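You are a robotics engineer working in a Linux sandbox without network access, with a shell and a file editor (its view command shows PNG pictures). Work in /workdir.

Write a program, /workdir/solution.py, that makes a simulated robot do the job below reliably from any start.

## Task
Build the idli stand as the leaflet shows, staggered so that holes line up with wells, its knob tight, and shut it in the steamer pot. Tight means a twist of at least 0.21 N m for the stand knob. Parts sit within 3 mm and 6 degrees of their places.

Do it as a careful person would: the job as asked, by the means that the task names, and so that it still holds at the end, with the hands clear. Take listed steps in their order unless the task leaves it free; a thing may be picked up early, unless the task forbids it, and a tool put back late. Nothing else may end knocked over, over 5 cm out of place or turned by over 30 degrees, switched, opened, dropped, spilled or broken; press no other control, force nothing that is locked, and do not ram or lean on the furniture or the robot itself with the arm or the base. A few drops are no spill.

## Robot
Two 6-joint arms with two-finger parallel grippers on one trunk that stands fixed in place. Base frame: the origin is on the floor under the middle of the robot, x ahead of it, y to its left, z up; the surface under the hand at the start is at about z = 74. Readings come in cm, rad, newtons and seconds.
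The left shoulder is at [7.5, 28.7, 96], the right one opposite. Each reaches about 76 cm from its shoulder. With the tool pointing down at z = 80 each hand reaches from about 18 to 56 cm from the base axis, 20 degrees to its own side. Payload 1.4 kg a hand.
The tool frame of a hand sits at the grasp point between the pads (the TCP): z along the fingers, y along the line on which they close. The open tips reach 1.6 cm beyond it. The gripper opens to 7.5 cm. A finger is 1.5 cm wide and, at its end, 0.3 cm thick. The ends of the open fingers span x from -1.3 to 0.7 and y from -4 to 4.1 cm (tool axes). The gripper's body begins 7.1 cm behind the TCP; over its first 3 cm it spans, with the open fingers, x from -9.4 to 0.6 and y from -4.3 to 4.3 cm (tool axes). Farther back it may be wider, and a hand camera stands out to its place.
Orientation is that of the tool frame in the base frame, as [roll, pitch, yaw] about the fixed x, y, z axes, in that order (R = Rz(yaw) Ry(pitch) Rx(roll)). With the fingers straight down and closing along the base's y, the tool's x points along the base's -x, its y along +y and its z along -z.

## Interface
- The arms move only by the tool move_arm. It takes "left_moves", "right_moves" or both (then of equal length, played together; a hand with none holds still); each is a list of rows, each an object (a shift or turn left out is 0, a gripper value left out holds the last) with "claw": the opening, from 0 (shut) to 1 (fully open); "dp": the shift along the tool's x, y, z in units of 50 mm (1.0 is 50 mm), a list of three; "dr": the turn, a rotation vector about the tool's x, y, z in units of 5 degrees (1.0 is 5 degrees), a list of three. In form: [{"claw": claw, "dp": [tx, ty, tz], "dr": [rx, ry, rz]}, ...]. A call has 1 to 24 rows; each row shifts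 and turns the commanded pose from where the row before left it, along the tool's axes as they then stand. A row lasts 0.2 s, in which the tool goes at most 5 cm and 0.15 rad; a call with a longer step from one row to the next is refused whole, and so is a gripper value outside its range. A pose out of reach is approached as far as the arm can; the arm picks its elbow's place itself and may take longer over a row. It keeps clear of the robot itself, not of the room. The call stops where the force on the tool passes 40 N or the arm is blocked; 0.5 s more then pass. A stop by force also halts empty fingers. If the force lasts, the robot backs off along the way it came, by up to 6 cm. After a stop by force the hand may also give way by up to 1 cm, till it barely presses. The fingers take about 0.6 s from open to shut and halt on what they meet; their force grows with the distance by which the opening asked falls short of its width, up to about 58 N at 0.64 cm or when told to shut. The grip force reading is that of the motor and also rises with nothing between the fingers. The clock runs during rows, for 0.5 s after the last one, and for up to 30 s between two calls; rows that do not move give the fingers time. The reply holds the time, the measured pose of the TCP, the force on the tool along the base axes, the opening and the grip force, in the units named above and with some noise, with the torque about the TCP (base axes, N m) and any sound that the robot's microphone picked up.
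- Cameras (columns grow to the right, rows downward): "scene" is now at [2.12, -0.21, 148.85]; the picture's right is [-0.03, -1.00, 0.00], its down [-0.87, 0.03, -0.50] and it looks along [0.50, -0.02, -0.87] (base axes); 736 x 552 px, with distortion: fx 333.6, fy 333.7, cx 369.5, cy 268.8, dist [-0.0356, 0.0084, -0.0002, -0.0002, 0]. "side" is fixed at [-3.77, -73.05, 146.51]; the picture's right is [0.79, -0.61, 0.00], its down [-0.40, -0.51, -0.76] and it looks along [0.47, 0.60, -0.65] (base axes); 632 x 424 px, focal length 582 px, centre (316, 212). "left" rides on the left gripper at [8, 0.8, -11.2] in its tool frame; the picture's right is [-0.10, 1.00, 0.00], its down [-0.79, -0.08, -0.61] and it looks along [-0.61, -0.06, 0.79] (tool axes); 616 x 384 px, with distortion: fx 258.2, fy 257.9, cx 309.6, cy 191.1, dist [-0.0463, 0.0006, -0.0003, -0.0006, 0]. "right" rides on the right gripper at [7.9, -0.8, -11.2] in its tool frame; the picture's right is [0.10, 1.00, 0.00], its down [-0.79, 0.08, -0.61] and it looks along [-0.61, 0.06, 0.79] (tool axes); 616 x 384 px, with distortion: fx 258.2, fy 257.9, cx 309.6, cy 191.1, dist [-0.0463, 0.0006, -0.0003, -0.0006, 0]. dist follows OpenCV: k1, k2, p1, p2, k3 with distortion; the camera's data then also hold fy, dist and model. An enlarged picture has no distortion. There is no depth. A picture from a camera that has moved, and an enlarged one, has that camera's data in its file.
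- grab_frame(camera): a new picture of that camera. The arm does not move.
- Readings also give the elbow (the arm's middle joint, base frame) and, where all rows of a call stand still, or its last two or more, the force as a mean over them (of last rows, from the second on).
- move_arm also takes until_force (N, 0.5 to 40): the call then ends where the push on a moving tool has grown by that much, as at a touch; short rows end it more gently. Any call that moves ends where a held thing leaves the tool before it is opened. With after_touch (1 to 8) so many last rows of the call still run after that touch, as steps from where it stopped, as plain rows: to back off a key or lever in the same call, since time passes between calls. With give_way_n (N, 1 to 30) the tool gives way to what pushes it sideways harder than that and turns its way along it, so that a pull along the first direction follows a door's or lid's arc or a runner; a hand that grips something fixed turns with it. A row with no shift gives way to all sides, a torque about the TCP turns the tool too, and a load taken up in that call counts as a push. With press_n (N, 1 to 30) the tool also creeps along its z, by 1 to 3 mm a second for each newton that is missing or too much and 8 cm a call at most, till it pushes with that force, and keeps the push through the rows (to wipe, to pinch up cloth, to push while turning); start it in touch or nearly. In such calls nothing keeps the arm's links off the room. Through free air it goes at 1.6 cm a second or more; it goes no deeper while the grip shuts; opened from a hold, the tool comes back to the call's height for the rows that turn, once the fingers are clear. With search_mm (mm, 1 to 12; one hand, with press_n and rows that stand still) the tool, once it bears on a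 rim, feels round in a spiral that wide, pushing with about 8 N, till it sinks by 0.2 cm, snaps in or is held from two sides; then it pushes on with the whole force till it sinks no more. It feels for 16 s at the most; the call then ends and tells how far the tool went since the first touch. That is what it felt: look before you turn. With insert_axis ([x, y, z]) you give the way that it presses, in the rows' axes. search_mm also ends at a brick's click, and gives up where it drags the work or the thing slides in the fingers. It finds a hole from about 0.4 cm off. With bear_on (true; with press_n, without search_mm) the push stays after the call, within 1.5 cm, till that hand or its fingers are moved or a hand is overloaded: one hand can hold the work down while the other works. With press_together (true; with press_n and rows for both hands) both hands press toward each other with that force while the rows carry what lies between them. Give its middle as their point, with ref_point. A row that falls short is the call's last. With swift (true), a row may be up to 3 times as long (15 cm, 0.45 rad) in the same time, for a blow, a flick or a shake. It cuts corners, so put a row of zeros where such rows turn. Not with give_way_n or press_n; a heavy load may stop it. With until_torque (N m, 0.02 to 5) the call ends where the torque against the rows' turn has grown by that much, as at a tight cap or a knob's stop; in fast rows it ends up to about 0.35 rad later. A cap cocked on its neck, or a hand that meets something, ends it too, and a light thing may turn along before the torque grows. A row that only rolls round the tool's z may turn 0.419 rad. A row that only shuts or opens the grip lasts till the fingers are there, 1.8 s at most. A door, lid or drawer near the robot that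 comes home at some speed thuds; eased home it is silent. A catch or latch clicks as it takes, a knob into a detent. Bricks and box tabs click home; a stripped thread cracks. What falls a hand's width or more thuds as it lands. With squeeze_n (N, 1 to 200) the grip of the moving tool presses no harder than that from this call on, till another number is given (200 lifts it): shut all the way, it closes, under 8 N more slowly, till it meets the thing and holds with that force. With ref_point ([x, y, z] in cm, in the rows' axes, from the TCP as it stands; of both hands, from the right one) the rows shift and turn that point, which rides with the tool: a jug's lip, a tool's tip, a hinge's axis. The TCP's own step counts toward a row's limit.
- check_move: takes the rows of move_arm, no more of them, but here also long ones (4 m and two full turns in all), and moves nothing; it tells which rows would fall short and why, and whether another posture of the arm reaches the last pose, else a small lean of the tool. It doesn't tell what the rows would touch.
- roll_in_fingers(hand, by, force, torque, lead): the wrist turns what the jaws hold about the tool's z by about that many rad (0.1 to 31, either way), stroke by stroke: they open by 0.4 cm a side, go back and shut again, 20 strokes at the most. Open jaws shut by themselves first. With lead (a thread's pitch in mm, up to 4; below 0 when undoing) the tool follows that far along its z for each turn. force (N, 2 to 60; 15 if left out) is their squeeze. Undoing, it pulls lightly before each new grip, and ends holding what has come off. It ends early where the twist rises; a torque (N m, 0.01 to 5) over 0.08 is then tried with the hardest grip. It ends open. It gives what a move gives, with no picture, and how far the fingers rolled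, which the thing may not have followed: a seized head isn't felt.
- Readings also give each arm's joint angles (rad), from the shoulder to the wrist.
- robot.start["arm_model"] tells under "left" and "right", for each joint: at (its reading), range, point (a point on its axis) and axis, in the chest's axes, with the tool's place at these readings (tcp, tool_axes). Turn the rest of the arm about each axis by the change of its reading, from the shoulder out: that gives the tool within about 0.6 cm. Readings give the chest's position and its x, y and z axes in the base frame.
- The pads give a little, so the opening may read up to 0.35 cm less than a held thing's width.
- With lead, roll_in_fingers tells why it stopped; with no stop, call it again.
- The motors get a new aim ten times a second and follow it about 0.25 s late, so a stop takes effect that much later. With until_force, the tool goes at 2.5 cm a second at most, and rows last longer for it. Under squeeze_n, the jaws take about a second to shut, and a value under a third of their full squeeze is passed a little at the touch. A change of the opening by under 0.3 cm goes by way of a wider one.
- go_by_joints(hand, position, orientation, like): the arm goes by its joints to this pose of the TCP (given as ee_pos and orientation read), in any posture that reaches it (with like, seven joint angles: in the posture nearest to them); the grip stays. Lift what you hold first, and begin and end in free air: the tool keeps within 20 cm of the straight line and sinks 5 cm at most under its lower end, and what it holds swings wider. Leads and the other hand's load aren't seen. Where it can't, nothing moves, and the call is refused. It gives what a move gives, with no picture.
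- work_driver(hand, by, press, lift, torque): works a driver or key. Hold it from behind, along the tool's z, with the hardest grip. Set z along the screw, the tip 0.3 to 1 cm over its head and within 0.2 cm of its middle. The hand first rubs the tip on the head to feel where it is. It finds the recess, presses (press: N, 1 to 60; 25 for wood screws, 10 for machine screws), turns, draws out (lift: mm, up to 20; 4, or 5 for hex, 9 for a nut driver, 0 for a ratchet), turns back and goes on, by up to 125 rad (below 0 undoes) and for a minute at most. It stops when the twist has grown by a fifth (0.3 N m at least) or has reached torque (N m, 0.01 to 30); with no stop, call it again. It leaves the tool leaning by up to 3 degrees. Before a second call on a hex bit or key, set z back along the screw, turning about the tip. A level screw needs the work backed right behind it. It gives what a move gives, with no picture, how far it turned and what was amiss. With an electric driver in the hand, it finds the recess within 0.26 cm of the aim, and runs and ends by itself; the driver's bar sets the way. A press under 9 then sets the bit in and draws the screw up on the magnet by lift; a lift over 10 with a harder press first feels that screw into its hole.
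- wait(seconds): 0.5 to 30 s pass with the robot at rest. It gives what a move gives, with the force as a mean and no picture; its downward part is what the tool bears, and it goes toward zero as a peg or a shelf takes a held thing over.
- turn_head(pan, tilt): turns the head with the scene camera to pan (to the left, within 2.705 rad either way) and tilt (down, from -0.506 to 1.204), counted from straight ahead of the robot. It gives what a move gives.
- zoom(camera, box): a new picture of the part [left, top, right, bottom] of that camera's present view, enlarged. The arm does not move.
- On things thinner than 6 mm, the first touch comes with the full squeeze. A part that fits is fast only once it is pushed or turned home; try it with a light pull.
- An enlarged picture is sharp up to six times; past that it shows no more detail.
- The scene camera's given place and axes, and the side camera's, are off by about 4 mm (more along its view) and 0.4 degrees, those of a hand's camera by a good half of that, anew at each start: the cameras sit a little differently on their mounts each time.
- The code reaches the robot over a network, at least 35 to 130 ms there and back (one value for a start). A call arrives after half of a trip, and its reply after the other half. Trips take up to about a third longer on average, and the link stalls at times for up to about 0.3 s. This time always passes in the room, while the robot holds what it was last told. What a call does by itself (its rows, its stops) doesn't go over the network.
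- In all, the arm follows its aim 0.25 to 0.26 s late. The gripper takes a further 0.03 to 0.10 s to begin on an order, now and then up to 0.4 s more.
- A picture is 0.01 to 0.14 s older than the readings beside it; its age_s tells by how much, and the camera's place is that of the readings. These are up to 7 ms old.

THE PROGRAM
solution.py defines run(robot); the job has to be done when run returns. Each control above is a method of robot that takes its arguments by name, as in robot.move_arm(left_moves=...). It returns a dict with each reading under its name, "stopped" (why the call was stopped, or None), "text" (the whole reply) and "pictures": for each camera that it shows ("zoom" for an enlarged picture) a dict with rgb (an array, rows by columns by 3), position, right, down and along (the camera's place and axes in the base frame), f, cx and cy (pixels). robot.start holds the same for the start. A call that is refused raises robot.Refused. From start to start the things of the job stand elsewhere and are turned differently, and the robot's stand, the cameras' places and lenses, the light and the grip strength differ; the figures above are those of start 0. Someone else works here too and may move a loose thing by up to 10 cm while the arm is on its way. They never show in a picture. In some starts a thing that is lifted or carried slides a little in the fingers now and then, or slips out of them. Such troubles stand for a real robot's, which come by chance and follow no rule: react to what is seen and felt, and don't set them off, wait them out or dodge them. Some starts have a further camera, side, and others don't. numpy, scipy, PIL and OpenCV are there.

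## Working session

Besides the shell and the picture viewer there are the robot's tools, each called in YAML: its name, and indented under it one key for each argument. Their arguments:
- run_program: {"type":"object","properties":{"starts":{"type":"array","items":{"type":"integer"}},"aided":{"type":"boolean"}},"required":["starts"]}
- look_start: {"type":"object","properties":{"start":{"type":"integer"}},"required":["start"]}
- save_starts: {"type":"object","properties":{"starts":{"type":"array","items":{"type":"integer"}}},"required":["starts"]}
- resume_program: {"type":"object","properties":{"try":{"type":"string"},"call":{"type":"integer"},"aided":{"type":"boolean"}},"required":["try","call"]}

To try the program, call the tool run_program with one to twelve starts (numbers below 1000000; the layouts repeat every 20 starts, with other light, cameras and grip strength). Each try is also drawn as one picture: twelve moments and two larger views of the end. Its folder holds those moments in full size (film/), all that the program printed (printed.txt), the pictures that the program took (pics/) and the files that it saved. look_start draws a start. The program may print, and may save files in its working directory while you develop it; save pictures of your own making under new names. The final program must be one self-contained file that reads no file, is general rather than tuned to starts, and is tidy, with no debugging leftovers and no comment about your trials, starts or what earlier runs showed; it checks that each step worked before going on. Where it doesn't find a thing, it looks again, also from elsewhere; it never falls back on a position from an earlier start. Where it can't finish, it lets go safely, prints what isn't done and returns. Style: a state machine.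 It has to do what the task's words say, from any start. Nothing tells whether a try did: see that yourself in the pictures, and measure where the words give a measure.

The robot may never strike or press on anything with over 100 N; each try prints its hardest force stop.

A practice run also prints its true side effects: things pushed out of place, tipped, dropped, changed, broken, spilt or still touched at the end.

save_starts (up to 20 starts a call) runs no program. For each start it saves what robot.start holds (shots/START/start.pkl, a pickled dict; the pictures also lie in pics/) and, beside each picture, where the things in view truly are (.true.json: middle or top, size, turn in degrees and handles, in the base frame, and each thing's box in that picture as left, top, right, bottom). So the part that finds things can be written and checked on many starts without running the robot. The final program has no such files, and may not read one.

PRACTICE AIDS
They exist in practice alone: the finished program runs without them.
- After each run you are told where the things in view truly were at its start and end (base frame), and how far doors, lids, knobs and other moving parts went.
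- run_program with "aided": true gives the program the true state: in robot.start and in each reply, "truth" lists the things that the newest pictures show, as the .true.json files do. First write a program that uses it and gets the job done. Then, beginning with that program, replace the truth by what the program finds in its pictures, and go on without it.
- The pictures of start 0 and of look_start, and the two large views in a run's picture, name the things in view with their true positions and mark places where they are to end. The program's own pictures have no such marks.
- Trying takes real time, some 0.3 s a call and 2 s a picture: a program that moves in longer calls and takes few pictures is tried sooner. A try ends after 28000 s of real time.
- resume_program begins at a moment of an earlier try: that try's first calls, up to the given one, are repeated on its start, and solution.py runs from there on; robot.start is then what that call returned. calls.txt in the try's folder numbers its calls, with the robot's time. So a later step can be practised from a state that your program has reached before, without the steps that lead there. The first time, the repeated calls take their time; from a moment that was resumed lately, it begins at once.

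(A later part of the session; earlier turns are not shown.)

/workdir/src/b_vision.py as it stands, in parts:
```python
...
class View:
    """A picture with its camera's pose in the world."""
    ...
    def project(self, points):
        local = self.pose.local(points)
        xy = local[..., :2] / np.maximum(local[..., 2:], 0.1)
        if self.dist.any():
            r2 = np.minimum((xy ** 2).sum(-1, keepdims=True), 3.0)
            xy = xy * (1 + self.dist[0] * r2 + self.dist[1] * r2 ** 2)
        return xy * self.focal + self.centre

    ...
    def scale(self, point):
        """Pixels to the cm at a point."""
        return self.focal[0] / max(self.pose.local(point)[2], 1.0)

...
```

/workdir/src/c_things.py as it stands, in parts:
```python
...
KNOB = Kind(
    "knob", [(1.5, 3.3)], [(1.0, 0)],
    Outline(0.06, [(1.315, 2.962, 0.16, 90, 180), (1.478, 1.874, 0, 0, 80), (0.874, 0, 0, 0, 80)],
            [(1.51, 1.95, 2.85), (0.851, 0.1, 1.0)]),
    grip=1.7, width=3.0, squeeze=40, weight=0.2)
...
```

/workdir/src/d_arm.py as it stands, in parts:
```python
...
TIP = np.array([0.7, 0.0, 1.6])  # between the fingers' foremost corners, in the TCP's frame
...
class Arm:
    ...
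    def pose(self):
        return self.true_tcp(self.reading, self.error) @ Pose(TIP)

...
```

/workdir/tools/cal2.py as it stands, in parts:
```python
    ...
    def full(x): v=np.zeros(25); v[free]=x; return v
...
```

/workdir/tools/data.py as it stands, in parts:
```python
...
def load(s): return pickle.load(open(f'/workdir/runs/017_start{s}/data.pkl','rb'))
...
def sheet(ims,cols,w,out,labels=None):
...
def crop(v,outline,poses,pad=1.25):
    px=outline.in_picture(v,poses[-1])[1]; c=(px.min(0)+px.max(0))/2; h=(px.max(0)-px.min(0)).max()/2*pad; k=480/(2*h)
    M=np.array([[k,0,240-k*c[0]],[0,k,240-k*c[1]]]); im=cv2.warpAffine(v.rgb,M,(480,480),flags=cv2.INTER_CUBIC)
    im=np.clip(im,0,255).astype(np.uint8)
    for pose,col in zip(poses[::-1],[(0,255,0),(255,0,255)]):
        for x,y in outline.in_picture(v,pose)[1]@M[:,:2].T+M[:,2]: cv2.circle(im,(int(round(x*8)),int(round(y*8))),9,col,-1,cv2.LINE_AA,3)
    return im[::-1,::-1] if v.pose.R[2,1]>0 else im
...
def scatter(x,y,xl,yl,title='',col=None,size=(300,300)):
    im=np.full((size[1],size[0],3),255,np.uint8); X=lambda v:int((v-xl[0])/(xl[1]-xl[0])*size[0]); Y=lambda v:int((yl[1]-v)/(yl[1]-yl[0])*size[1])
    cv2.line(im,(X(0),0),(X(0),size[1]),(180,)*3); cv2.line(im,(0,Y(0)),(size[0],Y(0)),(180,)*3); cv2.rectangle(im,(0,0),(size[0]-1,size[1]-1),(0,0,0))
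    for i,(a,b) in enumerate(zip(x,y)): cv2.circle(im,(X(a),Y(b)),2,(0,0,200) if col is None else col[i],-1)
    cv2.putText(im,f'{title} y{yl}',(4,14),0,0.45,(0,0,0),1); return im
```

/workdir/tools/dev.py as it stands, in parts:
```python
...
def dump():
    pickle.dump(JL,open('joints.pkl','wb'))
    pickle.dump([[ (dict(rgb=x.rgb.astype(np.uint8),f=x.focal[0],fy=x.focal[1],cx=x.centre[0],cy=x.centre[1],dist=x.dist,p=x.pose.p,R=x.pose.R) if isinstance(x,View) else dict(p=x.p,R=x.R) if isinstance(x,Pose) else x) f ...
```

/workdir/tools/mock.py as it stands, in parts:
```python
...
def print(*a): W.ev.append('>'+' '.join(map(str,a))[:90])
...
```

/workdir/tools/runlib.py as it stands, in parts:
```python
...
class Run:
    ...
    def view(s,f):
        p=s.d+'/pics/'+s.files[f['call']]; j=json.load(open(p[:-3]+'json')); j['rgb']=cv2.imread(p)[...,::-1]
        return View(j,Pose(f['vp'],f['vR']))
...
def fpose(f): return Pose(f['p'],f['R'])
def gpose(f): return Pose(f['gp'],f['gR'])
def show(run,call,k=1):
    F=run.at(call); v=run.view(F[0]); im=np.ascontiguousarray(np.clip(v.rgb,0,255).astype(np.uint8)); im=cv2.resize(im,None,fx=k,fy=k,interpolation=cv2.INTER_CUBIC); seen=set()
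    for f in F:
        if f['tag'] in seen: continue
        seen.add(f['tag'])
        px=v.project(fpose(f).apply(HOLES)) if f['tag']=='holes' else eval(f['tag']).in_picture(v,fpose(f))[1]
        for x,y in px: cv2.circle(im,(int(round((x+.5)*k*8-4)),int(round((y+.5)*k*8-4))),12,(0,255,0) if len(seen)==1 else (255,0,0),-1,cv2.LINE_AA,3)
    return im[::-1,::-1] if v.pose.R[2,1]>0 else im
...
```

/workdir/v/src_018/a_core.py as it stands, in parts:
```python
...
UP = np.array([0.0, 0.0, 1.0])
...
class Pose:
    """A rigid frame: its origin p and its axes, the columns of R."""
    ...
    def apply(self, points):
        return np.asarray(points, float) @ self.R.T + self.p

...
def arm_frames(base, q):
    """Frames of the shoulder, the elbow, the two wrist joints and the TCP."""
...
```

```bash
cd /workdir && cat > v/t2.py <<'E'
exec(open('/workdir/tools/runlib.py').read())
np.set_printoptions(precision=2,suppress=True,linewidth=200)
ims=[]
for s in (41,43,45):
    D=pickle.load(open(f'runs/020_start{s}/fric.pkl','rb'))
    if s==41:
        print(D[1]['q'],D[1]['ang'])
        print('creep',np.array([(D[i]['q']-D[i-1]['q'])*1000 for i in range(len(D)) if D[i]['tag']=='wait'])[:8])
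    for side in ('left','right'):
        for tag in '01':
            I=[i for i in range(len(D)) if D[i]['side']==side and D[i]['tag']==tag]
            e=np.array([D[i]['cmd']-D[i]['q'] for i in I])*1000; m=np.array([D[i]['q']-D[i-1]['q'] for i in I])*1000
            print(s,side,tag,'up',np.array([np.median(e[m[:,j]>2,j]) for j in range(6)]),'dn',np.array([np.median(e[m[:,j]<-2,j]) for j in range(6)]),'sd',np.array([np.std(e[m[:,j]>2,j]) for j in range(6)]))
            if s==43: ims.append(np.hstack([scatter(m[:,j],e[:,j],(-60,60),(-25,25),f'{side}{tag} j{j}') for j in range(6)]))
cv2.imwrite('v/a.png',np.vstack(ims))
E
python3 v/t2.py
```

```text
[ 0.18  0.09  1.61  0.98  0.01 -0.  ] [-0.183, 0.093, 0.0, 1.613, 0.984, 1.566, 0.005]
creep [[-0.06  0.38 -0.41  0.04 -0.02 -0.05]
 [-0.28  1.75 -2.09  2.34 -0.1  -0.27]
 [ 0.24 -1.72  2.   -2.27  0.    0.27]
 [ 0.15 -0.81  2.1  -1.28  0.08  0.13]
 [ 0.07  0.07 -0.08  0.03 -0.89 -1.71]
 [ 1.82  0.87 -0.89 -4.99 -1.16 -0.1 ]
 [-0.02 -1.37  2.53 -3.17  0.   -0.03]
 [-0.93  0.86 -1.05  1.18 -2.69 -0.62]]
41 left 0 up [ 0.63  2.6   3.05  3.07 -0.48  2.09] dn [-6.89 -4.08 -0.95 -5.92 -7.91 -6.67] sd [2.07 3.18 3.87 2.69 3.53 3.34]
41 left 1 up [-0.14  2.95  7.   -1.63 -0.73  5.32] dn [ -4.22  -8.31   3.06 -11.16  -8.39  -3.35] sd [1.52 4.56 7.49 3.92 2.9  2.4 ]
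41 right 0 up [3.43 3.26 4.77 2.22 4.8  3.63] dn [-1.64 -5.35 -3.74 -4.83 -3.3  -2.71] sd [1.85 1.88 2.56 3.79 2.99 2.43]
41 right 1 up [ 1.32  2.66  5.8  -1.41  2.04  1.39] dn [-3.55 -7.69  6.53 -4.51 -3.22 -2.98] sd [1.91 4.64 4.28 6.23 3.84 2.12]
43 left 0 up [ 1.38  0.96  3.13 -1.49  1.48  2.03] dn [-3.77 -5.7   2.26 -7.26 -3.58 -5.22] sd [1.37 3.05 4.43 3.75 2.59 2.55]
43 left 1 up [ 0.99  1.2   5.76 -2.35  2.07  2.56] dn [-2.21 -7.7   9.21 -5.23 -4.96 -3.36] sd [1.35 5.49 6.25 5.85 3.69 2.72]
43 right 0 up [ 1.2   1.95  5.32 -0.89  3.05  3.33] dn [-2.22 -6.93 -0.57 -5.18 -5.95 -3.83] sd [1.8  1.62 3.98 4.22 2.71 2.65]
43 right 1 up [ 1.25 -0.71  9.39 -4.32  2.65  2.31] dn [ -3.83 -10.71   5.89  -7.97  -5.24  -3.24] sd [2.16 4.47 4.39 4.59 3.89 2.06]
45 left 0 up [-1.07  1.62  2.16  2.59  0.39  3.01] dn [-6.64 -4.64 -2.35 -3.78 -7.05 -5.88] sd [1.18 2.33 5.52 3.33 3.4  2.64]
45 left 1 up [-1.78  2.26  5.31 -1.79 -3.14  5.22] dn [-4.72 -7.89  5.47 -6.74 -8.81 -2.97] sd [1.58 3.53 5.87 6.38 2.72 2.96]
45 right 0 up [2.22 3.08 5.89 1.59 2.87 4.09] dn [-2.3  -6.15 -1.66 -7.81 -4.06 -3.09] sd [2.2  2.85 4.   4.45 2.42 3.57]
45 right 1 up [ 2.54 -0.31  7.05 -1.44  1.19  2.6 ] dn [-2.27 -7.31  4.31 -6.45 -3.88 -2.92] sd [1.71 4.96 4.   4.43 3.18 3.67]
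```

View /workdir/v/a.png

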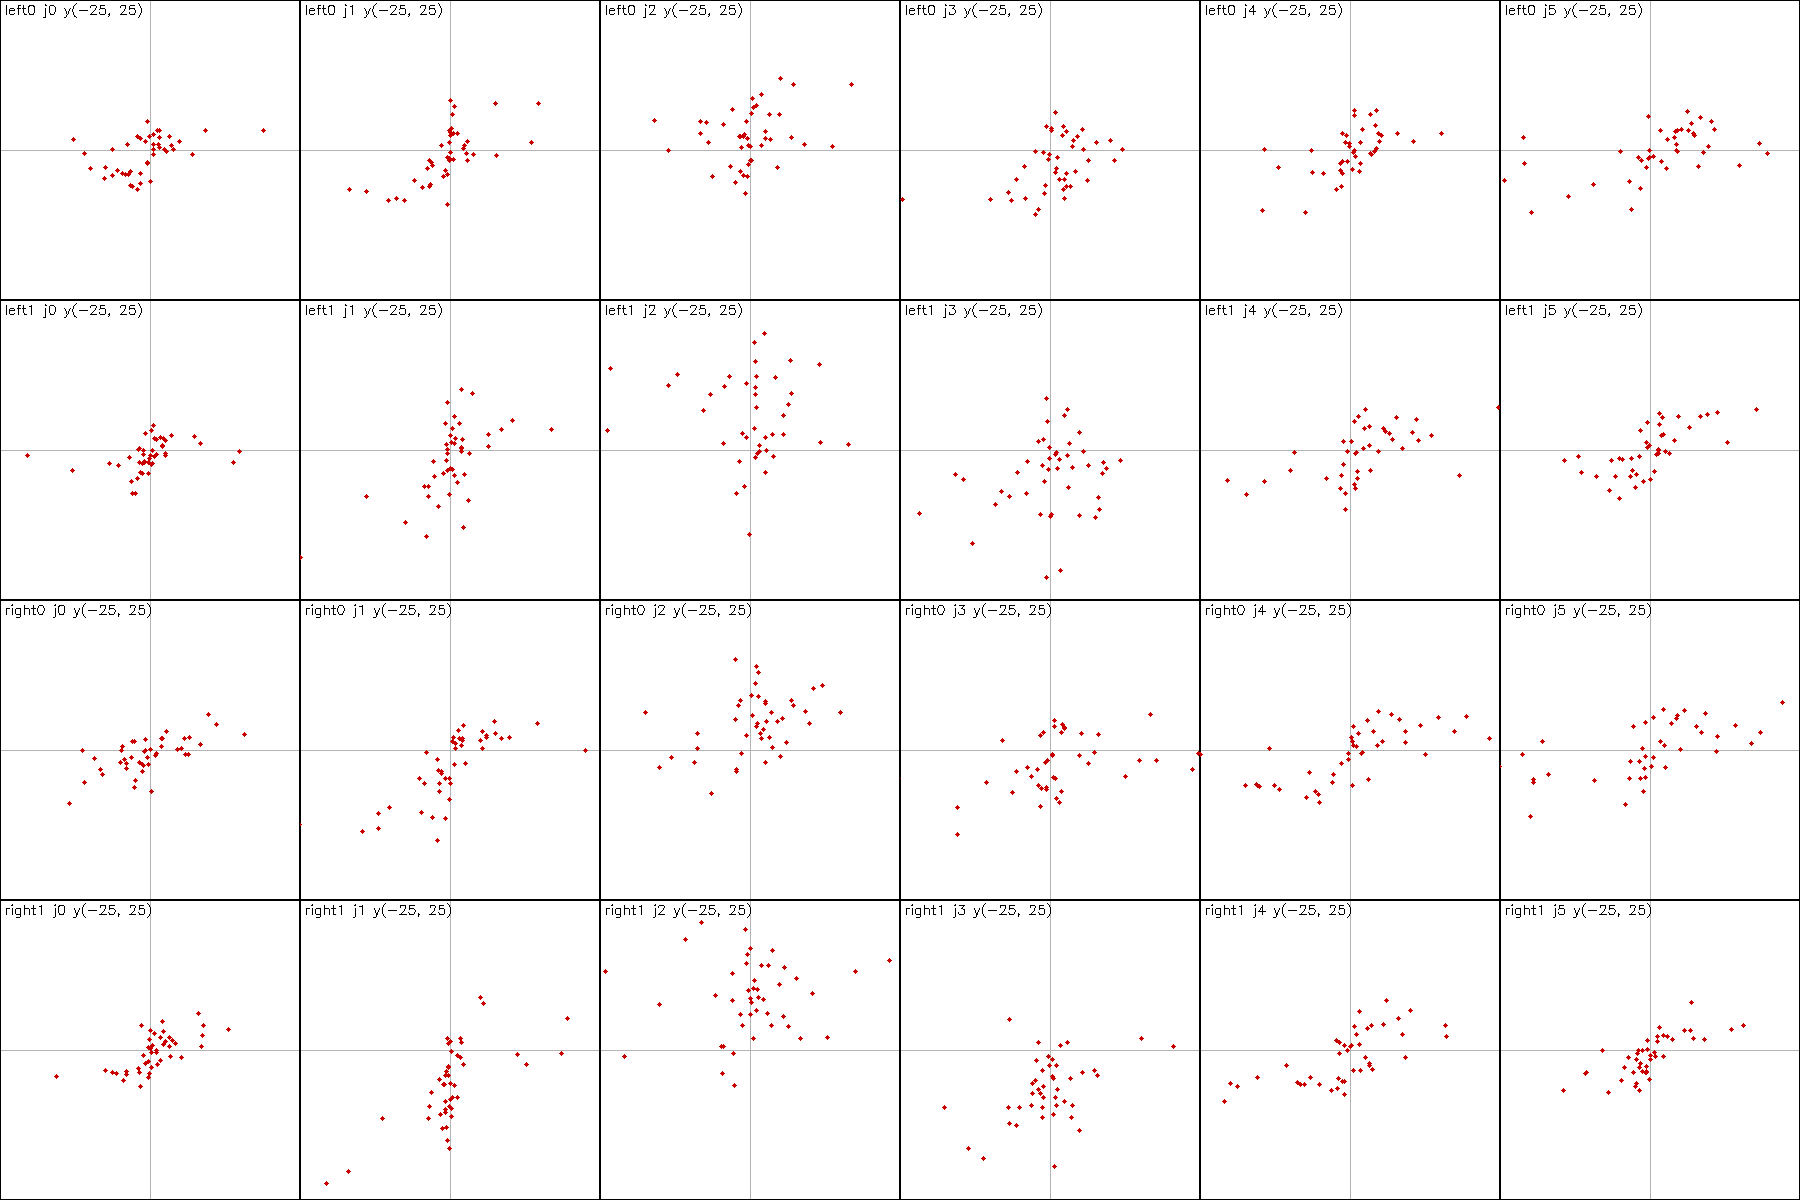

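```bash
cd /workdir && cat > v/t2.py <<'E'
exec(open('/workdir/tools/runlib.py').read())
np.set_printoptions(precision=2,suppress=True,linewidth=200)
ims=[]
for s in (41,43,45):
    D=pickle.load(open(f'runs/020_start{s}/fric.pkl','rb'))
    for side in ('left','right'):
        E=[d for d in D if d['side']==side]
        A=np.array([d['ang'] for d in E])[:,[0,1,3,4,5,6]]; Q=np.array([d['q'] for d in E]); C=np.array([d['cmd'] for d in E])
        sg=np.sign([np.corrcoef(np.diff(A[:,j]),np.diff(Q[:,j]))[0,1] for j in range(6)]); A=A*sg; off=np.round(np.median(Q-A,0)/(np.pi/2))*np.pi/2; A+=off
        tags=np.array([d['tag'] for d in E])
        if s==41: print(sg,off,np.median(Q-A,0)*1000,np.std(Q-A,0)*1000,'creep',np.diff(A,axis=0)[tags[1:]=='wait'][:6]*1000)
        for tag in '01':
            I=np.nonzero(tags==tag)[0]; e=(C-A)[I]*1000; m=(A[I]-A[I-1])*1000
            if s==43: ims.append(np.hstack([scatter(m[:,j],e[:,j],(-60,60),(-25,25),f'{side}{tag} j{j}') for j in range(6)]))
            base=E[0]['base']; tip=lambda q:arm_frames(base,q)[-1].apply(TIP)
            def pred(x): return np.clip(A[I-1],C[I]-x[:6]-x[6:],C[I]-x[:6]+x[6:])
            x=least_squares(lambda x:(pred(x)-A[I]).ravel()*1000,np.r_[np.zeros(6),np.full(6,.004)],x_scale=.001).x
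            rms=lambda P:np.std([tip(p)-tip(a) for p,a in zip(P,A[I])],0)
            print(s,side,tag,'off',x[:6]*1000,'band',x[6:]*1000,'res',np.std(pred(x)-A[I],0)*1000,'tip',rms(pred(x)),'naive',rms(A[I-1]+C[I]-C[I-1]),'none',rms(C[I]))
cv2.imwrite('v/a.png',np.vstack(ims))
E
python3 v/t2.py
```

```text
[-1.  1.  1.  1. -1. -1.] [-0.    0.   -0.    0.    1.57 -0.  ] [-0.48  1.18 -1.92  0.79 -0.35 -0.35] [0.68 0.96 1.46 1.41 1.18 0.9 ] creep [[ 0.  0.  0. -1.  0.  0.]
 [ 0.  0.  0.  0.  0.  0.]
 [ 0.  0.  0.  0.  0.  0.]
 [ 0.  0.  2.  0.  0.  0.]
 [ 0.  0.  0.  0.  0.  0.]
 [ 2.  0.  2. -7.  0.  0.]]
41 left 0 off [-3.8   0.73 -1.39 -0.55 -4.22 -1.89] band [3.35 4.65 3.47 4.88 4.3  4.22] res [1.79 2.31 2.97 2.66 2.49 2.23] tip [0.07 0.06 0.07] naive [0.14 0.13 0.17] none [0.11 0.12 0.13]
41 left 1 off [-2.67 -2.15  4.97 -5.33 -5.03  0.76] band [2.54 8.15 4.66 5.58 4.19 4.07] res [1.71 2.78 5.92 3.58 2.41 2.21] tip [0.08 0.09 0.19] naive [0.12 0.18 0.42] none [0.1  0.16 0.36]
[1. 1. 1. 1. 1. 1.] [-0.    0.   -0.    0.   -1.57 -0.  ] [-0.06  1.39 -1.97  0.66 -0.14 -0.14] [0.66 1.01 1.73 1.51 1.05 0.78] creep [[ 2.  0.  0.  0.  0.  0.]
 [ 2.  0.  0.  0.  0.  0.]
 [ 0.  0.  0.  0.  0.  0.]
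 [ 0.  0.  0.  0.  0.  0.]
 [ 0. -2.  0.  0. -1.  4.]
 [-2.  0.  0.  0.  2.  0.]]
41 right 0 off [ 0.42 -0.1  -0.5  -0.59  0.42  0.08] band [2.76 4.9  4.5  4.29 3.83 3.44] res [1.92 2.2  2.32 2.7  3.11 2.23] tip [0.06 0.07 0.07] naive [0.17 0.16 0.23] none [0.14 0.12 0.18]
41 right 1 off [-0.92 -1.    1.88 -1.13 -0.67 -1.02] band [2.61 5.82 2.02 4.41 3.55 2.92] res [1.52 2.03 3.99 3.86 3.15 2.09] tip [0.07 0.08 0.15] naive [0.13 0.19 0.3 ] none [0.1  0.16 0.31]
43 left 0 off [-0.28 -0.77  1.79 -2.52 -0.41 -1.2 ] band [2.51 4.04 2.51 3.72 3.8  3.36] res [2.07 2.7  3.96 3.02 2.83 2.81] tip [0.07 0.07 0.09] naive [0.15 0.12 0.16] none [0.11 0.11 0.12]
43 left 1 off [-0.83 -2.91  6.61 -4.96 -1.56 -0.07] band [2.05 6.85 3.99 4.07 3.97 3.47] res [1.86 3.57 7.45 4.91 2.53 2.46] tip [0.08 0.1  0.18] naive [0.11 0.21 0.44] none [0.11 0.18 0.34]
43 right 0 off [-0.15 -3.44  2.13 -2.16 -1.45  0.1 ] band [2.22 5.75 4.08 3.47 3.97 3.98] res [2.39 2.89 3.79 2.78 2.76 2.61] tip [0.08 0.08 0.08] naive [0.16 0.13 0.24] none [0.12 0.11 0.19]
43 right 1 off [-0.94 -5.44  6.94 -6.51 -0.94 -0.49] band [3.21 7.54 2.96 4.44 3.9  2.92] res [1.85 2.88 5.67 4.14 2.82 2.13] tip [0.09 0.09 0.16] naive [0.13 0.22 0.33] none [0.13 0.17 0.3 ]
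45 left 0 off [-3.95 -0.86 -0.79 -0.07 -3.79 -1.33] band [2.98 3.79 2.71 4.34 4.4  4.79] res [1.88 2.18 3.26 3.12 2.79 2.39] tip [0.07 0.06 0.09] naive [0.14 0.11 0.18] none [0.11 0.11 0.14]
45 left 1 off [-3.23 -2.44  3.39 -3.31 -5.36  0.73] band [1.94 5.89 2.14 4.98 3.2  4.27] res [1.67 3.13 6.23 4.93 2.75 2.03] tip [0.09 0.09 0.16] naive [0.13 0.18 0.4 ] none [0.09 0.16 0.31]
45 right 0 off [ 0.25 -1.15  1.84 -3.09 -0.85  0.56] band [2.88 4.59 5.45 5.92 3.57 3.76] res [1.86 2.23 3.84 3.8  2.26 2.74] tip [0.08 0.06 0.09] naive [0.19 0.15 0.26] none [0.16 0.11 0.21]
45 right 1 off [-0.37 -4.37  5.25 -6.1  -1.37  0.18] band [2.57 6.15 3.3  4.93 3.11 3.71] res [1.72 2.26 4.29 3.85 2.65 2.19] tip [0.08 0.09 0.12] naive [0.12 0.2  0.32] none [0.1  0.16 0.31]
```

View /workdir/v/a.png

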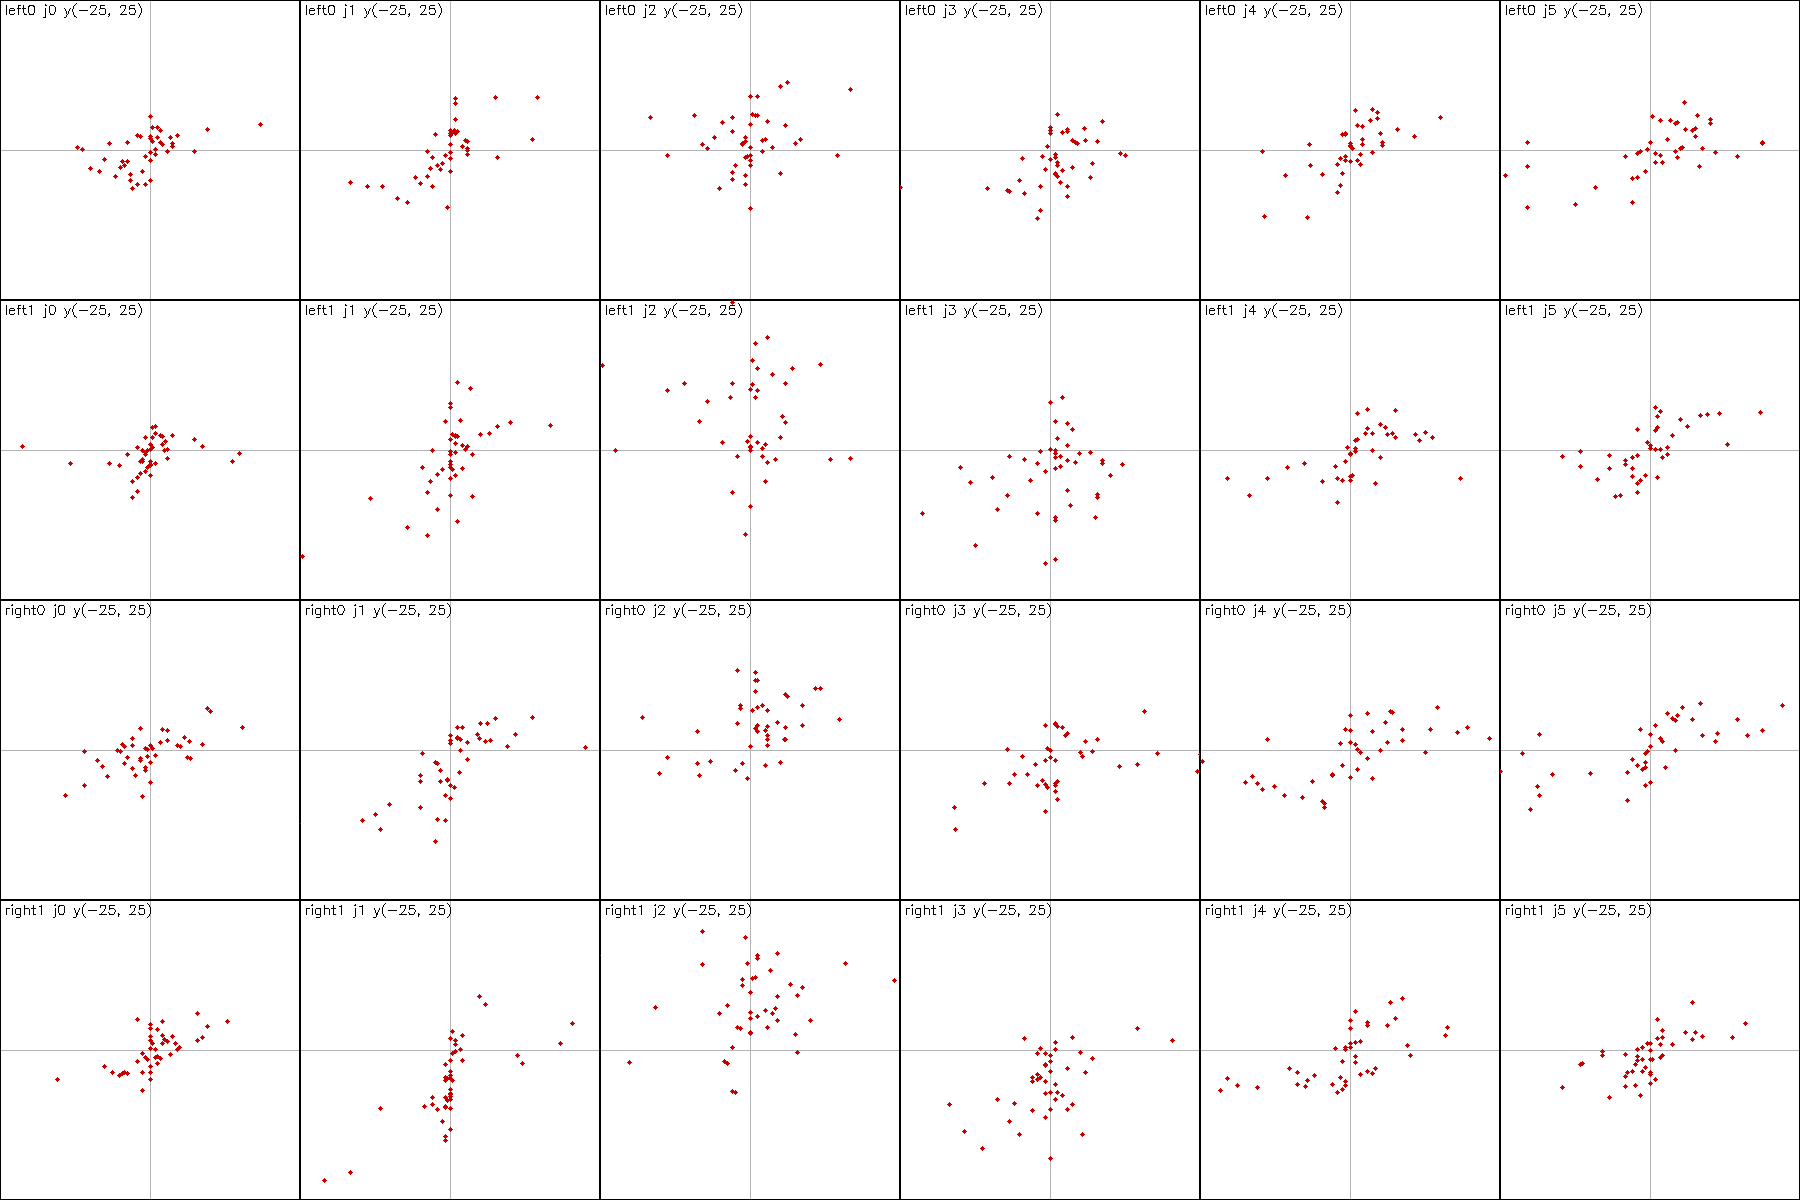

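```bash
cd /workdir
awk '/== pick call 147/,/== pick call 173/' runs/019_start47/log.txt | cut -c1-170; awk '/== thread call 402/,/== screw call 463/' runs/019_start47/log.txt | cut -c1-170 | grep -v slide
cat > v/t1.py <<'E'
exec(open('/workdir/tools/runlib.py').read())
r=Run('019_start43'); ims=[show(r,c) for c in (300,325)]
r=Run('019_start47'); cs=sorted({f['call'] for f in r.fits if 147<f['call']<156 or 402<f['call']<431}); print(cs); ims+=[show(r,c) for c in cs[:1]+cs[1:3]+cs[-1:]]
cv2.imwrite('v/a.png',np.vstack([np.hstack(ims[:3]),np.hstack(ims[3:])])[...,::-1])
E
python3 v/t1.py
```

```text
== pick call 147 t 154 real 523 cpu 18
    spacer [28.75 -6.55 74.2 ] right [32.69 45.93 75.3  29.98 47.  ] -> thread
    settle 149 [28.96 -6.48 78.5 ] lag [-0.21 -0.04 -0.2  -0.11  0.39 -0.13] F [-0.2  0.1  2.4] T [-0.03  0.05 -0.03] trim [0. 0. 0.]
      fit SPACER.handle pic 150 moved [ 0.11  0.06 -0.39] lean 0.2 yaw -0 share 0.87
    sight spacer [28.85 -6.49 73.81] off [ 0.11  0.06 -0.39] ERR [ 0.05  0.11 -0.19] tilt 0
    slide 151 [28.82 -6.46 76.23] lag [ 0.04 -0.01 -0.12  0.1  -0.31  0.02] F [ 1.9  1.7 -2.8] T [-0.03  0.01 -0.06]
    slide 152 [28.75 -6.43 75.36] lag [ 0.11 -0.04  0.05  0.04 -0.21  0.06] F [0.2 0.2 1.3] T [-0.06  0.05 -0.04]
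    slide 153 [28.93 -6.34 74.94] lag [-0.07 -0.12 -0.03 -0.13  0.31 -0.  ] F [-0.9 -0.3  4.6] T [-0.06  0.1  -0.05]
    settle 155 [28.81 -6.45 74.81] lag [ 0.05 -0.01  0.1   0.06  0.13  0.16] F [-0.1  0.6  0.3] T [-0.04  0.02  0.  ] trim [-0.01 -0.12 -0.12]
    grip 156 opening 0.00 [28.79 -6.48 74.81] lag [ 0.06  0.01  0.1  -0.26  0.04  0.05] F [-1.3  0.2  1. ] T [ 0.02 -0.03 -0.03]
== recover call 156 t 173 real 555 cpu 18 the fingers have not closed on the spacer
    grip 157 opening 4.54 [28.79 -6.48 74.77] lag [ 0.07  0.01  0.14 -0.18  0.14  0.07] F [0.6 0.3 0.6] T [-0.01  0.04  0.  ]
== look call 157 t 174 real 559 cpu 18
    slide 158 [28.5  -6.77 77.57] lag [ 0.36  0.3   0.34  0.27 -0.41  0.09] F [-0.3  1.5 -5.9] T [ 0.02 -0.04 -0.07]
    state at call 160
    scene tiers 1 top_spacer False covered False plates 3 spacers 3 knob True
       plate [52.86 -3.67 77.52] yaw -48 lean 0.2
       spacer [34.27 -7.41 74.2 ] yaw -0 lean 0.0
== pick call 173 t 183 real 614 cpu 21
== thread call 402 t 438 real 1473 cpu 36
    settle 405 [52.91 -3.5  94.18] lag [-0.04 -0.04  0.    0.07  0.01 -0.14] F [-2.8 -2.1 -1.6] T [ 0.01 -0.04 -0.03] trim [ 0.41 -0.05 -0.15]
      fit ROD_IN_HUB pic 406 moved [-0.15 -0.25 -0.38] lean 0.5 yaw -0 share 0.42
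      fit KNOB.outline pic 406 moved [0.15 0.05 0.09] lean 0.1 yaw -17 share 0.57
      fit KNOB.outline pic 406 moved [ 0.48  0.25 -0.09] lean 2.8 yaw -12 share 0.59
    track True [52.97 -3.49 92.56] yaw -17 lean 0.1 ERR [-0.03 -0.29 -0.44] tilt 0
    rod [52.76 -3.91 89.92] off [-0.12 -0.39 -0.38] [53.81 29.47 94.18  0.01 46.8 ]
      fit ROD_IN_HUB pic 412 moved [-0.06 -0.32 -0.35] lean 0.1 yaw -0 share 0.42
      fit KNOB.outline pic 412 moved [-0.02 -0.01  0.01] lean 0.4 yaw -17 share 0.70
      fit KNOB.outline pic 412 moved [-0.11 -0.07  0.07] lean 0.8 yaw -12 share 0.64
    track True [52.6  -4.06 91.93] yaw -17 lean 0.4 ERR [-0.1  -0.26 -0.37] tilt 0
    rod [52.81 -3.83 89.95] off [-0.07 -0.3  -0.35] [53.3  29.18 94.18  4.38 46.79]
      fit ROD_IN_HUB pic 418 moved [-0.03 -0.28 -0.38] lean 0.2 yaw -0 share 0.57
      fit KNOB.outline pic 418 moved [ 0.02  0.01 -0.01] lean 0.4 yaw -13 share 0.70
      fit KNOB.outline pic 418 moved [ 0.07  0.03 -0.02] lean 1.8 yaw -13 share 0.78
    track True [52.31 -4.12 91.68] yaw -13 lean 0.4 ERR [-0.09 -0.22 -0.32] tilt 1
    rod [52.81 -3.75 89.92] off [-0.06 -0.23 -0.38] [53.12 29.22 94.18  8.18 46.72]
      fit ROD_IN_HUB pic 424 moved [-0.07 -0.12 -0.39] lean 0.3 yaw -0 share 0.58
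      fit KNOB.outline pic 424 moved [-0.02 -0.01  0.01] lean 0.9 yaw -13 share 0.72
      fit KNOB.outline pic 424 moved [-0.01 -0.    0.01] lean 0.9 yaw -12 share 0.78
    track True [52.84 -3.71 91.49] yaw -13 lean 0.9 ERR [-0.16 -0.01 -0.41] tilt 1
    rod [52.76 -3.58 89.91] off [-0.11 -0.05 -0.39] [53.73 29.28 94.18  7.65 46.7 ]
      fit ROD_IN_HUB pic 430 moved [-0.15 -0.17 -0.29] lean 0.1 yaw -0 share 0.38
== recover call 430 t 463 real 1560 cpu 36 the stand is not where it was
== look call 430 t 463 real 1560 cpu 36
    state at call 432
    scene tiers 4 top_spacer False covered False plates 0 spacers 0 knob True
       plate [52.94 -3.53 87.43] yaw 12 lean 0.1
       knob [22.27 51.95 74.21] yaw -0 lean 0.0
== thread call 443 t 469 real 1609 cpu 38
    settle 446 [52.66 -3.63 94.18] lag [ 0.09  0.03 -0.1   0.13 -0.18 -0.15] F [-1.1 -0.5  1.2] T [-0.02  0.03 -0.02] trim [ 0.15  0.01 -0.33]
      fit ROD_IN_HUB pic 447 moved [-0.09 -0.17 -0.43] lean 0.1 yaw 0 share 0.41
      fit KNOB.outline pic 447 moved [ 0.01  0.01 -0.01] lean 0.4 yaw -21 share 0.55
      fit KNOB.outline pic 447 moved [ 0.31  0.2  -0.18] lean 3.0 yaw -21 share 0.58
    track True [52.75 -3.61 92.54] yaw -21 lean 0.4 ERR [-0.15 -0.11 -0.46] tilt 1
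    rod [52.78 -3.71 89.87] off [-0.1  -0.19 -0.43] [53.67 29.48 94.08 -0.   46.61]
    turn -60 453 [52.95 -3.8  90.68] lag [-0.36  0.14 -0.62  0.22  0.96 -0.78] F [-8.1 -9.  -1.2] T [-0.25 -0.07  0.1 ]
    grip 454 opening 4.54 [52.91 -3.61 90.65] lag [-0.33 -0.04 -0.6  -0.24  1.04 -0.4 ] F [-1.2 -0.3  1.1] T [-0.12 -0.03 -0.01]
== look call 455 t 488 real 1670 cpu 38
    state at call 456
    scene tiers 4 top_spacer False covered False plates 0 spacers 0 knob False
       plate [53.18 -3.52 87.46] yaw 9 lean 0.2
       knob [53.14 -3.55 89.31] yaw 0 lean 0.0
== screw call 463 t 493 real 1696 cpu 39
[150, 406, 412, 418, 424, 430]
```

View /workdir/v/a.png

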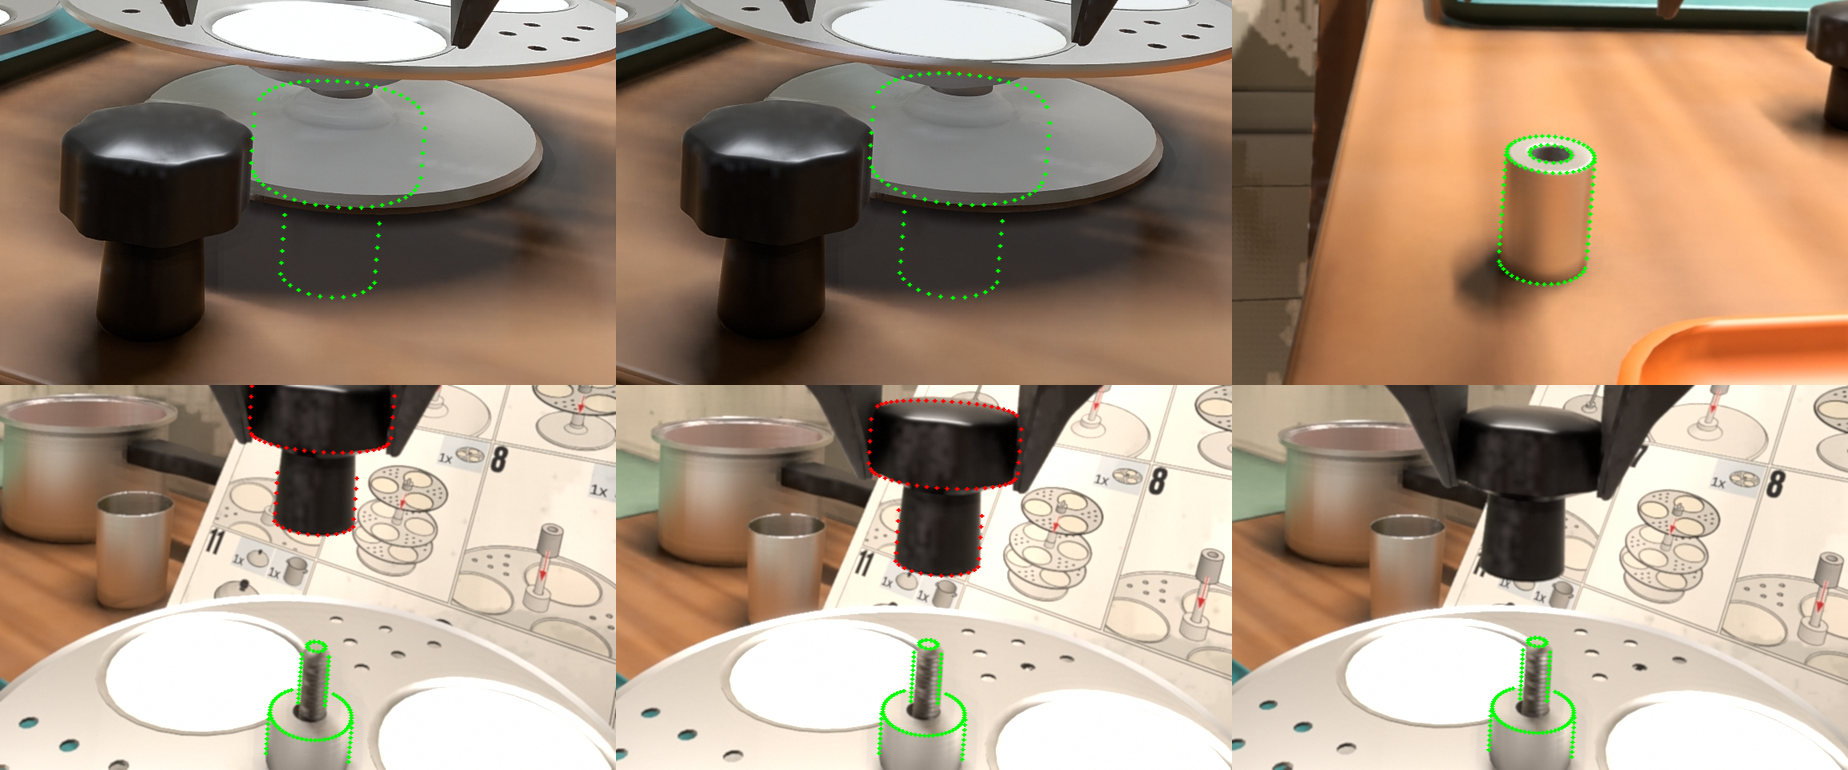

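```bash
cd /workdir && cat > v/t1.py <<'E'
exec(open('/workdir/tools/runlib.py').read())
r=Run('019_start43'); F=[f for f in r.fits if f['tag']=='KNOB.outline' and f['call']<400 and f['vp'][2]>140]
for f in F: print(f['call'],f['gp'].round(2),f['p'].round(2),round(f['share'],2))
ims=[crop(r.view(f),KNOB.outline,[gpose(f),fpose(f)],2.5) for f in F[-9::1][:8]]
sheet(ims,4,400,'v/a.png',[f['call'] for f in F[-9::1][:8]])
E
python3 v/t1.py
```

```text
21 [38.19  3.88 74.2 ] [37.75  3.93 74.2 ] 0.55
38 [37.02  3.88 74.2 ] [36.65  3.9  74.2 ] 0.47
87 [37.02  3.88 74.2 ] [36.63  3.91 74.2 ] 0.51
113 [37.02  3.88 74.2 ] [36.64  3.91 74.2 ] 0.47
140 [37.02  3.88 74.2 ] [36.63  3.91 74.2 ] 0.51
180 [37.02  3.88 74.2 ] [36.64  3.91 74.2 ] 0.47
219 [36.44  3.88 74.2 ] [36.63  3.91 74.2 ] 0.5
210 [38.17 14.83 74.2 ] [38.77 14.93 74.2 ] 0.37
220 [ 31.83 -37.81  74.2 ] [ 31.66 -38.21  74.2 ] 0.18
219 [34.33  5.99 74.2 ] [34.84  5.81 74.2 ] 0.28
221 [30.68 53.64 74.2 ] [30.67 53.67 74.2 ] 0.2
219 [34.9   0.99 74.2 ] [35.08  1.1  74.2 ] 0.22
222 [20.11 27.51 74.2 ] [20.24 28.03 74.2 ] 0.39
294 [36.44  3.88 74.2 ] [36.63  3.9  74.2 ] 0.51
286 [38.17 14.83 74.2 ] [38.74 14.98 74.2 ] 0.38
295 [ 31.83 -37.81  74.2 ] [ 31.66 -38.21  74.2 ] 0.2
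294 [34.33  5.99 74.2 ] [34.85  5.84 74.2 ] 0.3
294 [34.9   0.99 74.2 ] [35.09  1.1  74.2 ] 0.25
294 [38.36  1.76 74.2 ] [38.46  1.88 74.2 ] 0.3
318 [36.44  3.88 74.2 ] [36.63  3.91 74.2 ] 0.54
311 [38.17 14.83 74.2 ] [38.76 14.94 74.2 ] 0.34
319 [ 31.83 -37.81  74.2 ] [ 31.64 -38.18  74.2 ] 0.16
318 [34.33  5.99 74.2 ] [34.84  5.88 74.2 ] 0.29
318 [34.9   0.99 74.2 ] [35.09  1.09 74.2 ] 0.24
320 [20.11 27.51 74.2 ] [20.21 28.   74.2 ] 0.36
318 [38.36  1.76 74.2 ] [38.42  1.86 74.2 ] 0.36
343 [36.44  3.88 74.2 ] [36.63  3.91 74.2 ] 0.51
336 [38.17 14.83 74.2 ] [38.76 14.96 74.2 ] 0.37
344 [ 31.83 -37.81  74.2 ] [ 31.64 -38.19  74.2 ] 0.18
343 [34.33  5.99 74.2 ] [34.86  5.84 74.2 ] 0.33
343 [34.9   0.99 74.2 ] [35.08  1.1  74.2 ] 0.22
345 [20.11 27.51 74.2 ] [20.23 28.02 74.2 ] 0.39
335 [68.33 14.25 74.2 ] [68.82 14.33 74.2 ] 0.28
343 [38.36  1.76 74.2 ] [38.46  1.88 74.2 ] 0.37
368 [36.44  3.88 74.2 ] [36.63  3.9  74.2 ] 0.57
361 [38.17 14.83 74.2 ] [38.77 14.93 74.2 ] 0.37
369 [ 31.83 -37.81  74.2 ] [ 31.64 -38.2   74.2 ] 0.17
368 [34.33  5.99 74.2 ] [34.84  5.83 74.2 ] 0.26
370 [20.11 27.51 74.2 ] [20.22 28.03 74.2 ] 0.38
368 [34.9   0.99 74.2 ] [35.09  1.1  74.2 ] 0.21
368 [38.36  1.76 74.2 ] [38.46  1.86 74.2 ] 0.36
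393 [36.44  3.88 74.2 ] [36.63  3.91 74.2 ] 0.55
386 [38.17 14.83 74.2 ] [38.75 14.97 74.2 ] 0.38
394 [ 31.83 -37.81  74.2 ] [ 31.65 -38.2   74.2 ] 0.17
393 [34.52  6.18 74.2 ] [34.85  5.83 74.2 ] 0.33
393 [38.36  1.76 74.2 ] [38.48  1.87 74.2 ] 0.28
395 [20.11 27.51 74.2 ] [20.22 28.01 74.2 ] 0.42
393 [34.9   0.99 74.2 ] [35.08  1.09 74.2 ] 0.22
385 [68.33 14.25 74.2 ] [68.82 14.33 74.2 ] 0.28
```

View /workdir/v/a.png

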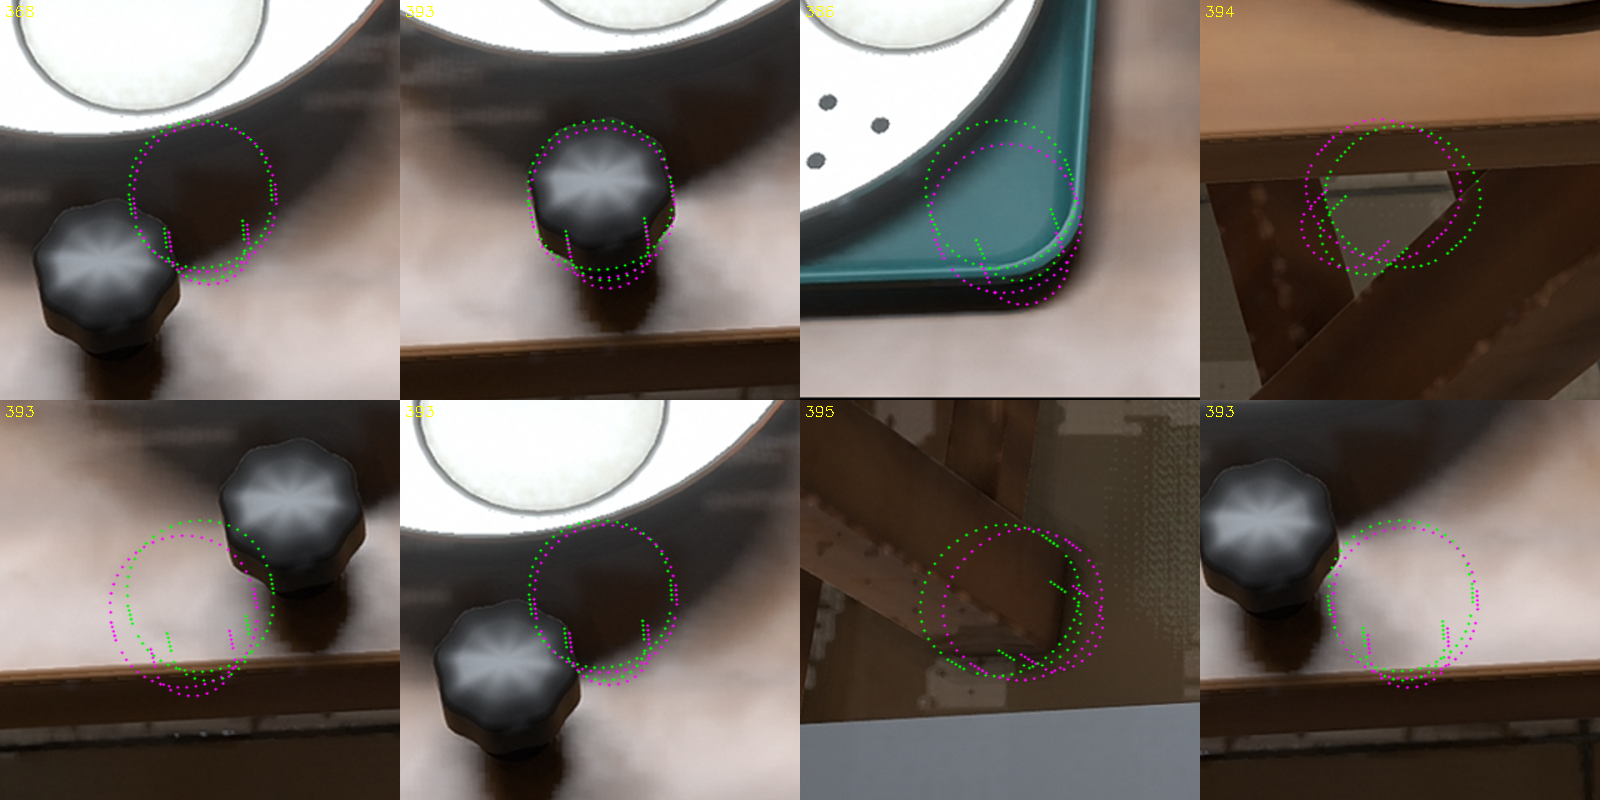

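```bash
cd /workdir && cat > v/t3.py <<'E'
exec(open('/workdir/tools/runlib.py').read())
import glob,re
C=[]
for d in sorted(glob.glob('runs/01[89]_start*')):
    n=d.split('/')[1]; r=Run(n); seen={}
    for f in r.fits:
        if f['tag']=='KNOB.outline' and f['p'][2]<76 and f['sigma'][2]<0.03 and f['call'] in r.files:
            key=(round(f['p'][0]),round(f['p'][1]),round(f['vp'][0]/5),round(f['vp'][1]/5))
            seen[key]=seen.get(key,0)+1
            if seen[key] in (1,8) and f['share']>0.27: C.append((n,f,r.view(f)))
print(len(C))
o=[]
for n,f,v in C:
    px=v.project(f['p']+2*UP); h=int(4.2*v.scale(f['p'])); x0,y0=np.maximum(px.astype(int)-h,0)
    v.rgb=v.rgb[y0:y0+2*h,x0:x0+2*h].copy(); v.centre=v.centre-[x0,y0]; v.size=np.array(v.rgb.shape[1::-1])
    o.append((n,f,dict(vars(v),pose=(v.pose.p,v.pose.R))))
pickle.dump(o,open('v/knobs.pkl','wb'))
E
python3 v/t3.py; cat > v/t4.py <<'E'
exec(open('/workdir/tools/runlib.py').read())
def mk(d):
    v=View.__new__(View); vars(v).update(d); v.pose=Pose(*d['pose']); return v
C=[(n,f,mk(d)) for n,f,d in pickle.load(open('v/knobs.pkl','rb'))]
C=[c for c in C if c[2].size.min()>10]
C.sort(key=lambda c:-c[1]['share'])
if __name__=='__main__':
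    print(len(C))
    sheet([crop(v,KNOB.outline,[fpose(f)],1.7) for n,f,v in C[:120]],15,124,'v/a.png',['%d %.2f'%(i,c[1]['share']) for i,c in enumerate(C[:120])])
E
python3 v/t4.py
```

```text
49
49
```

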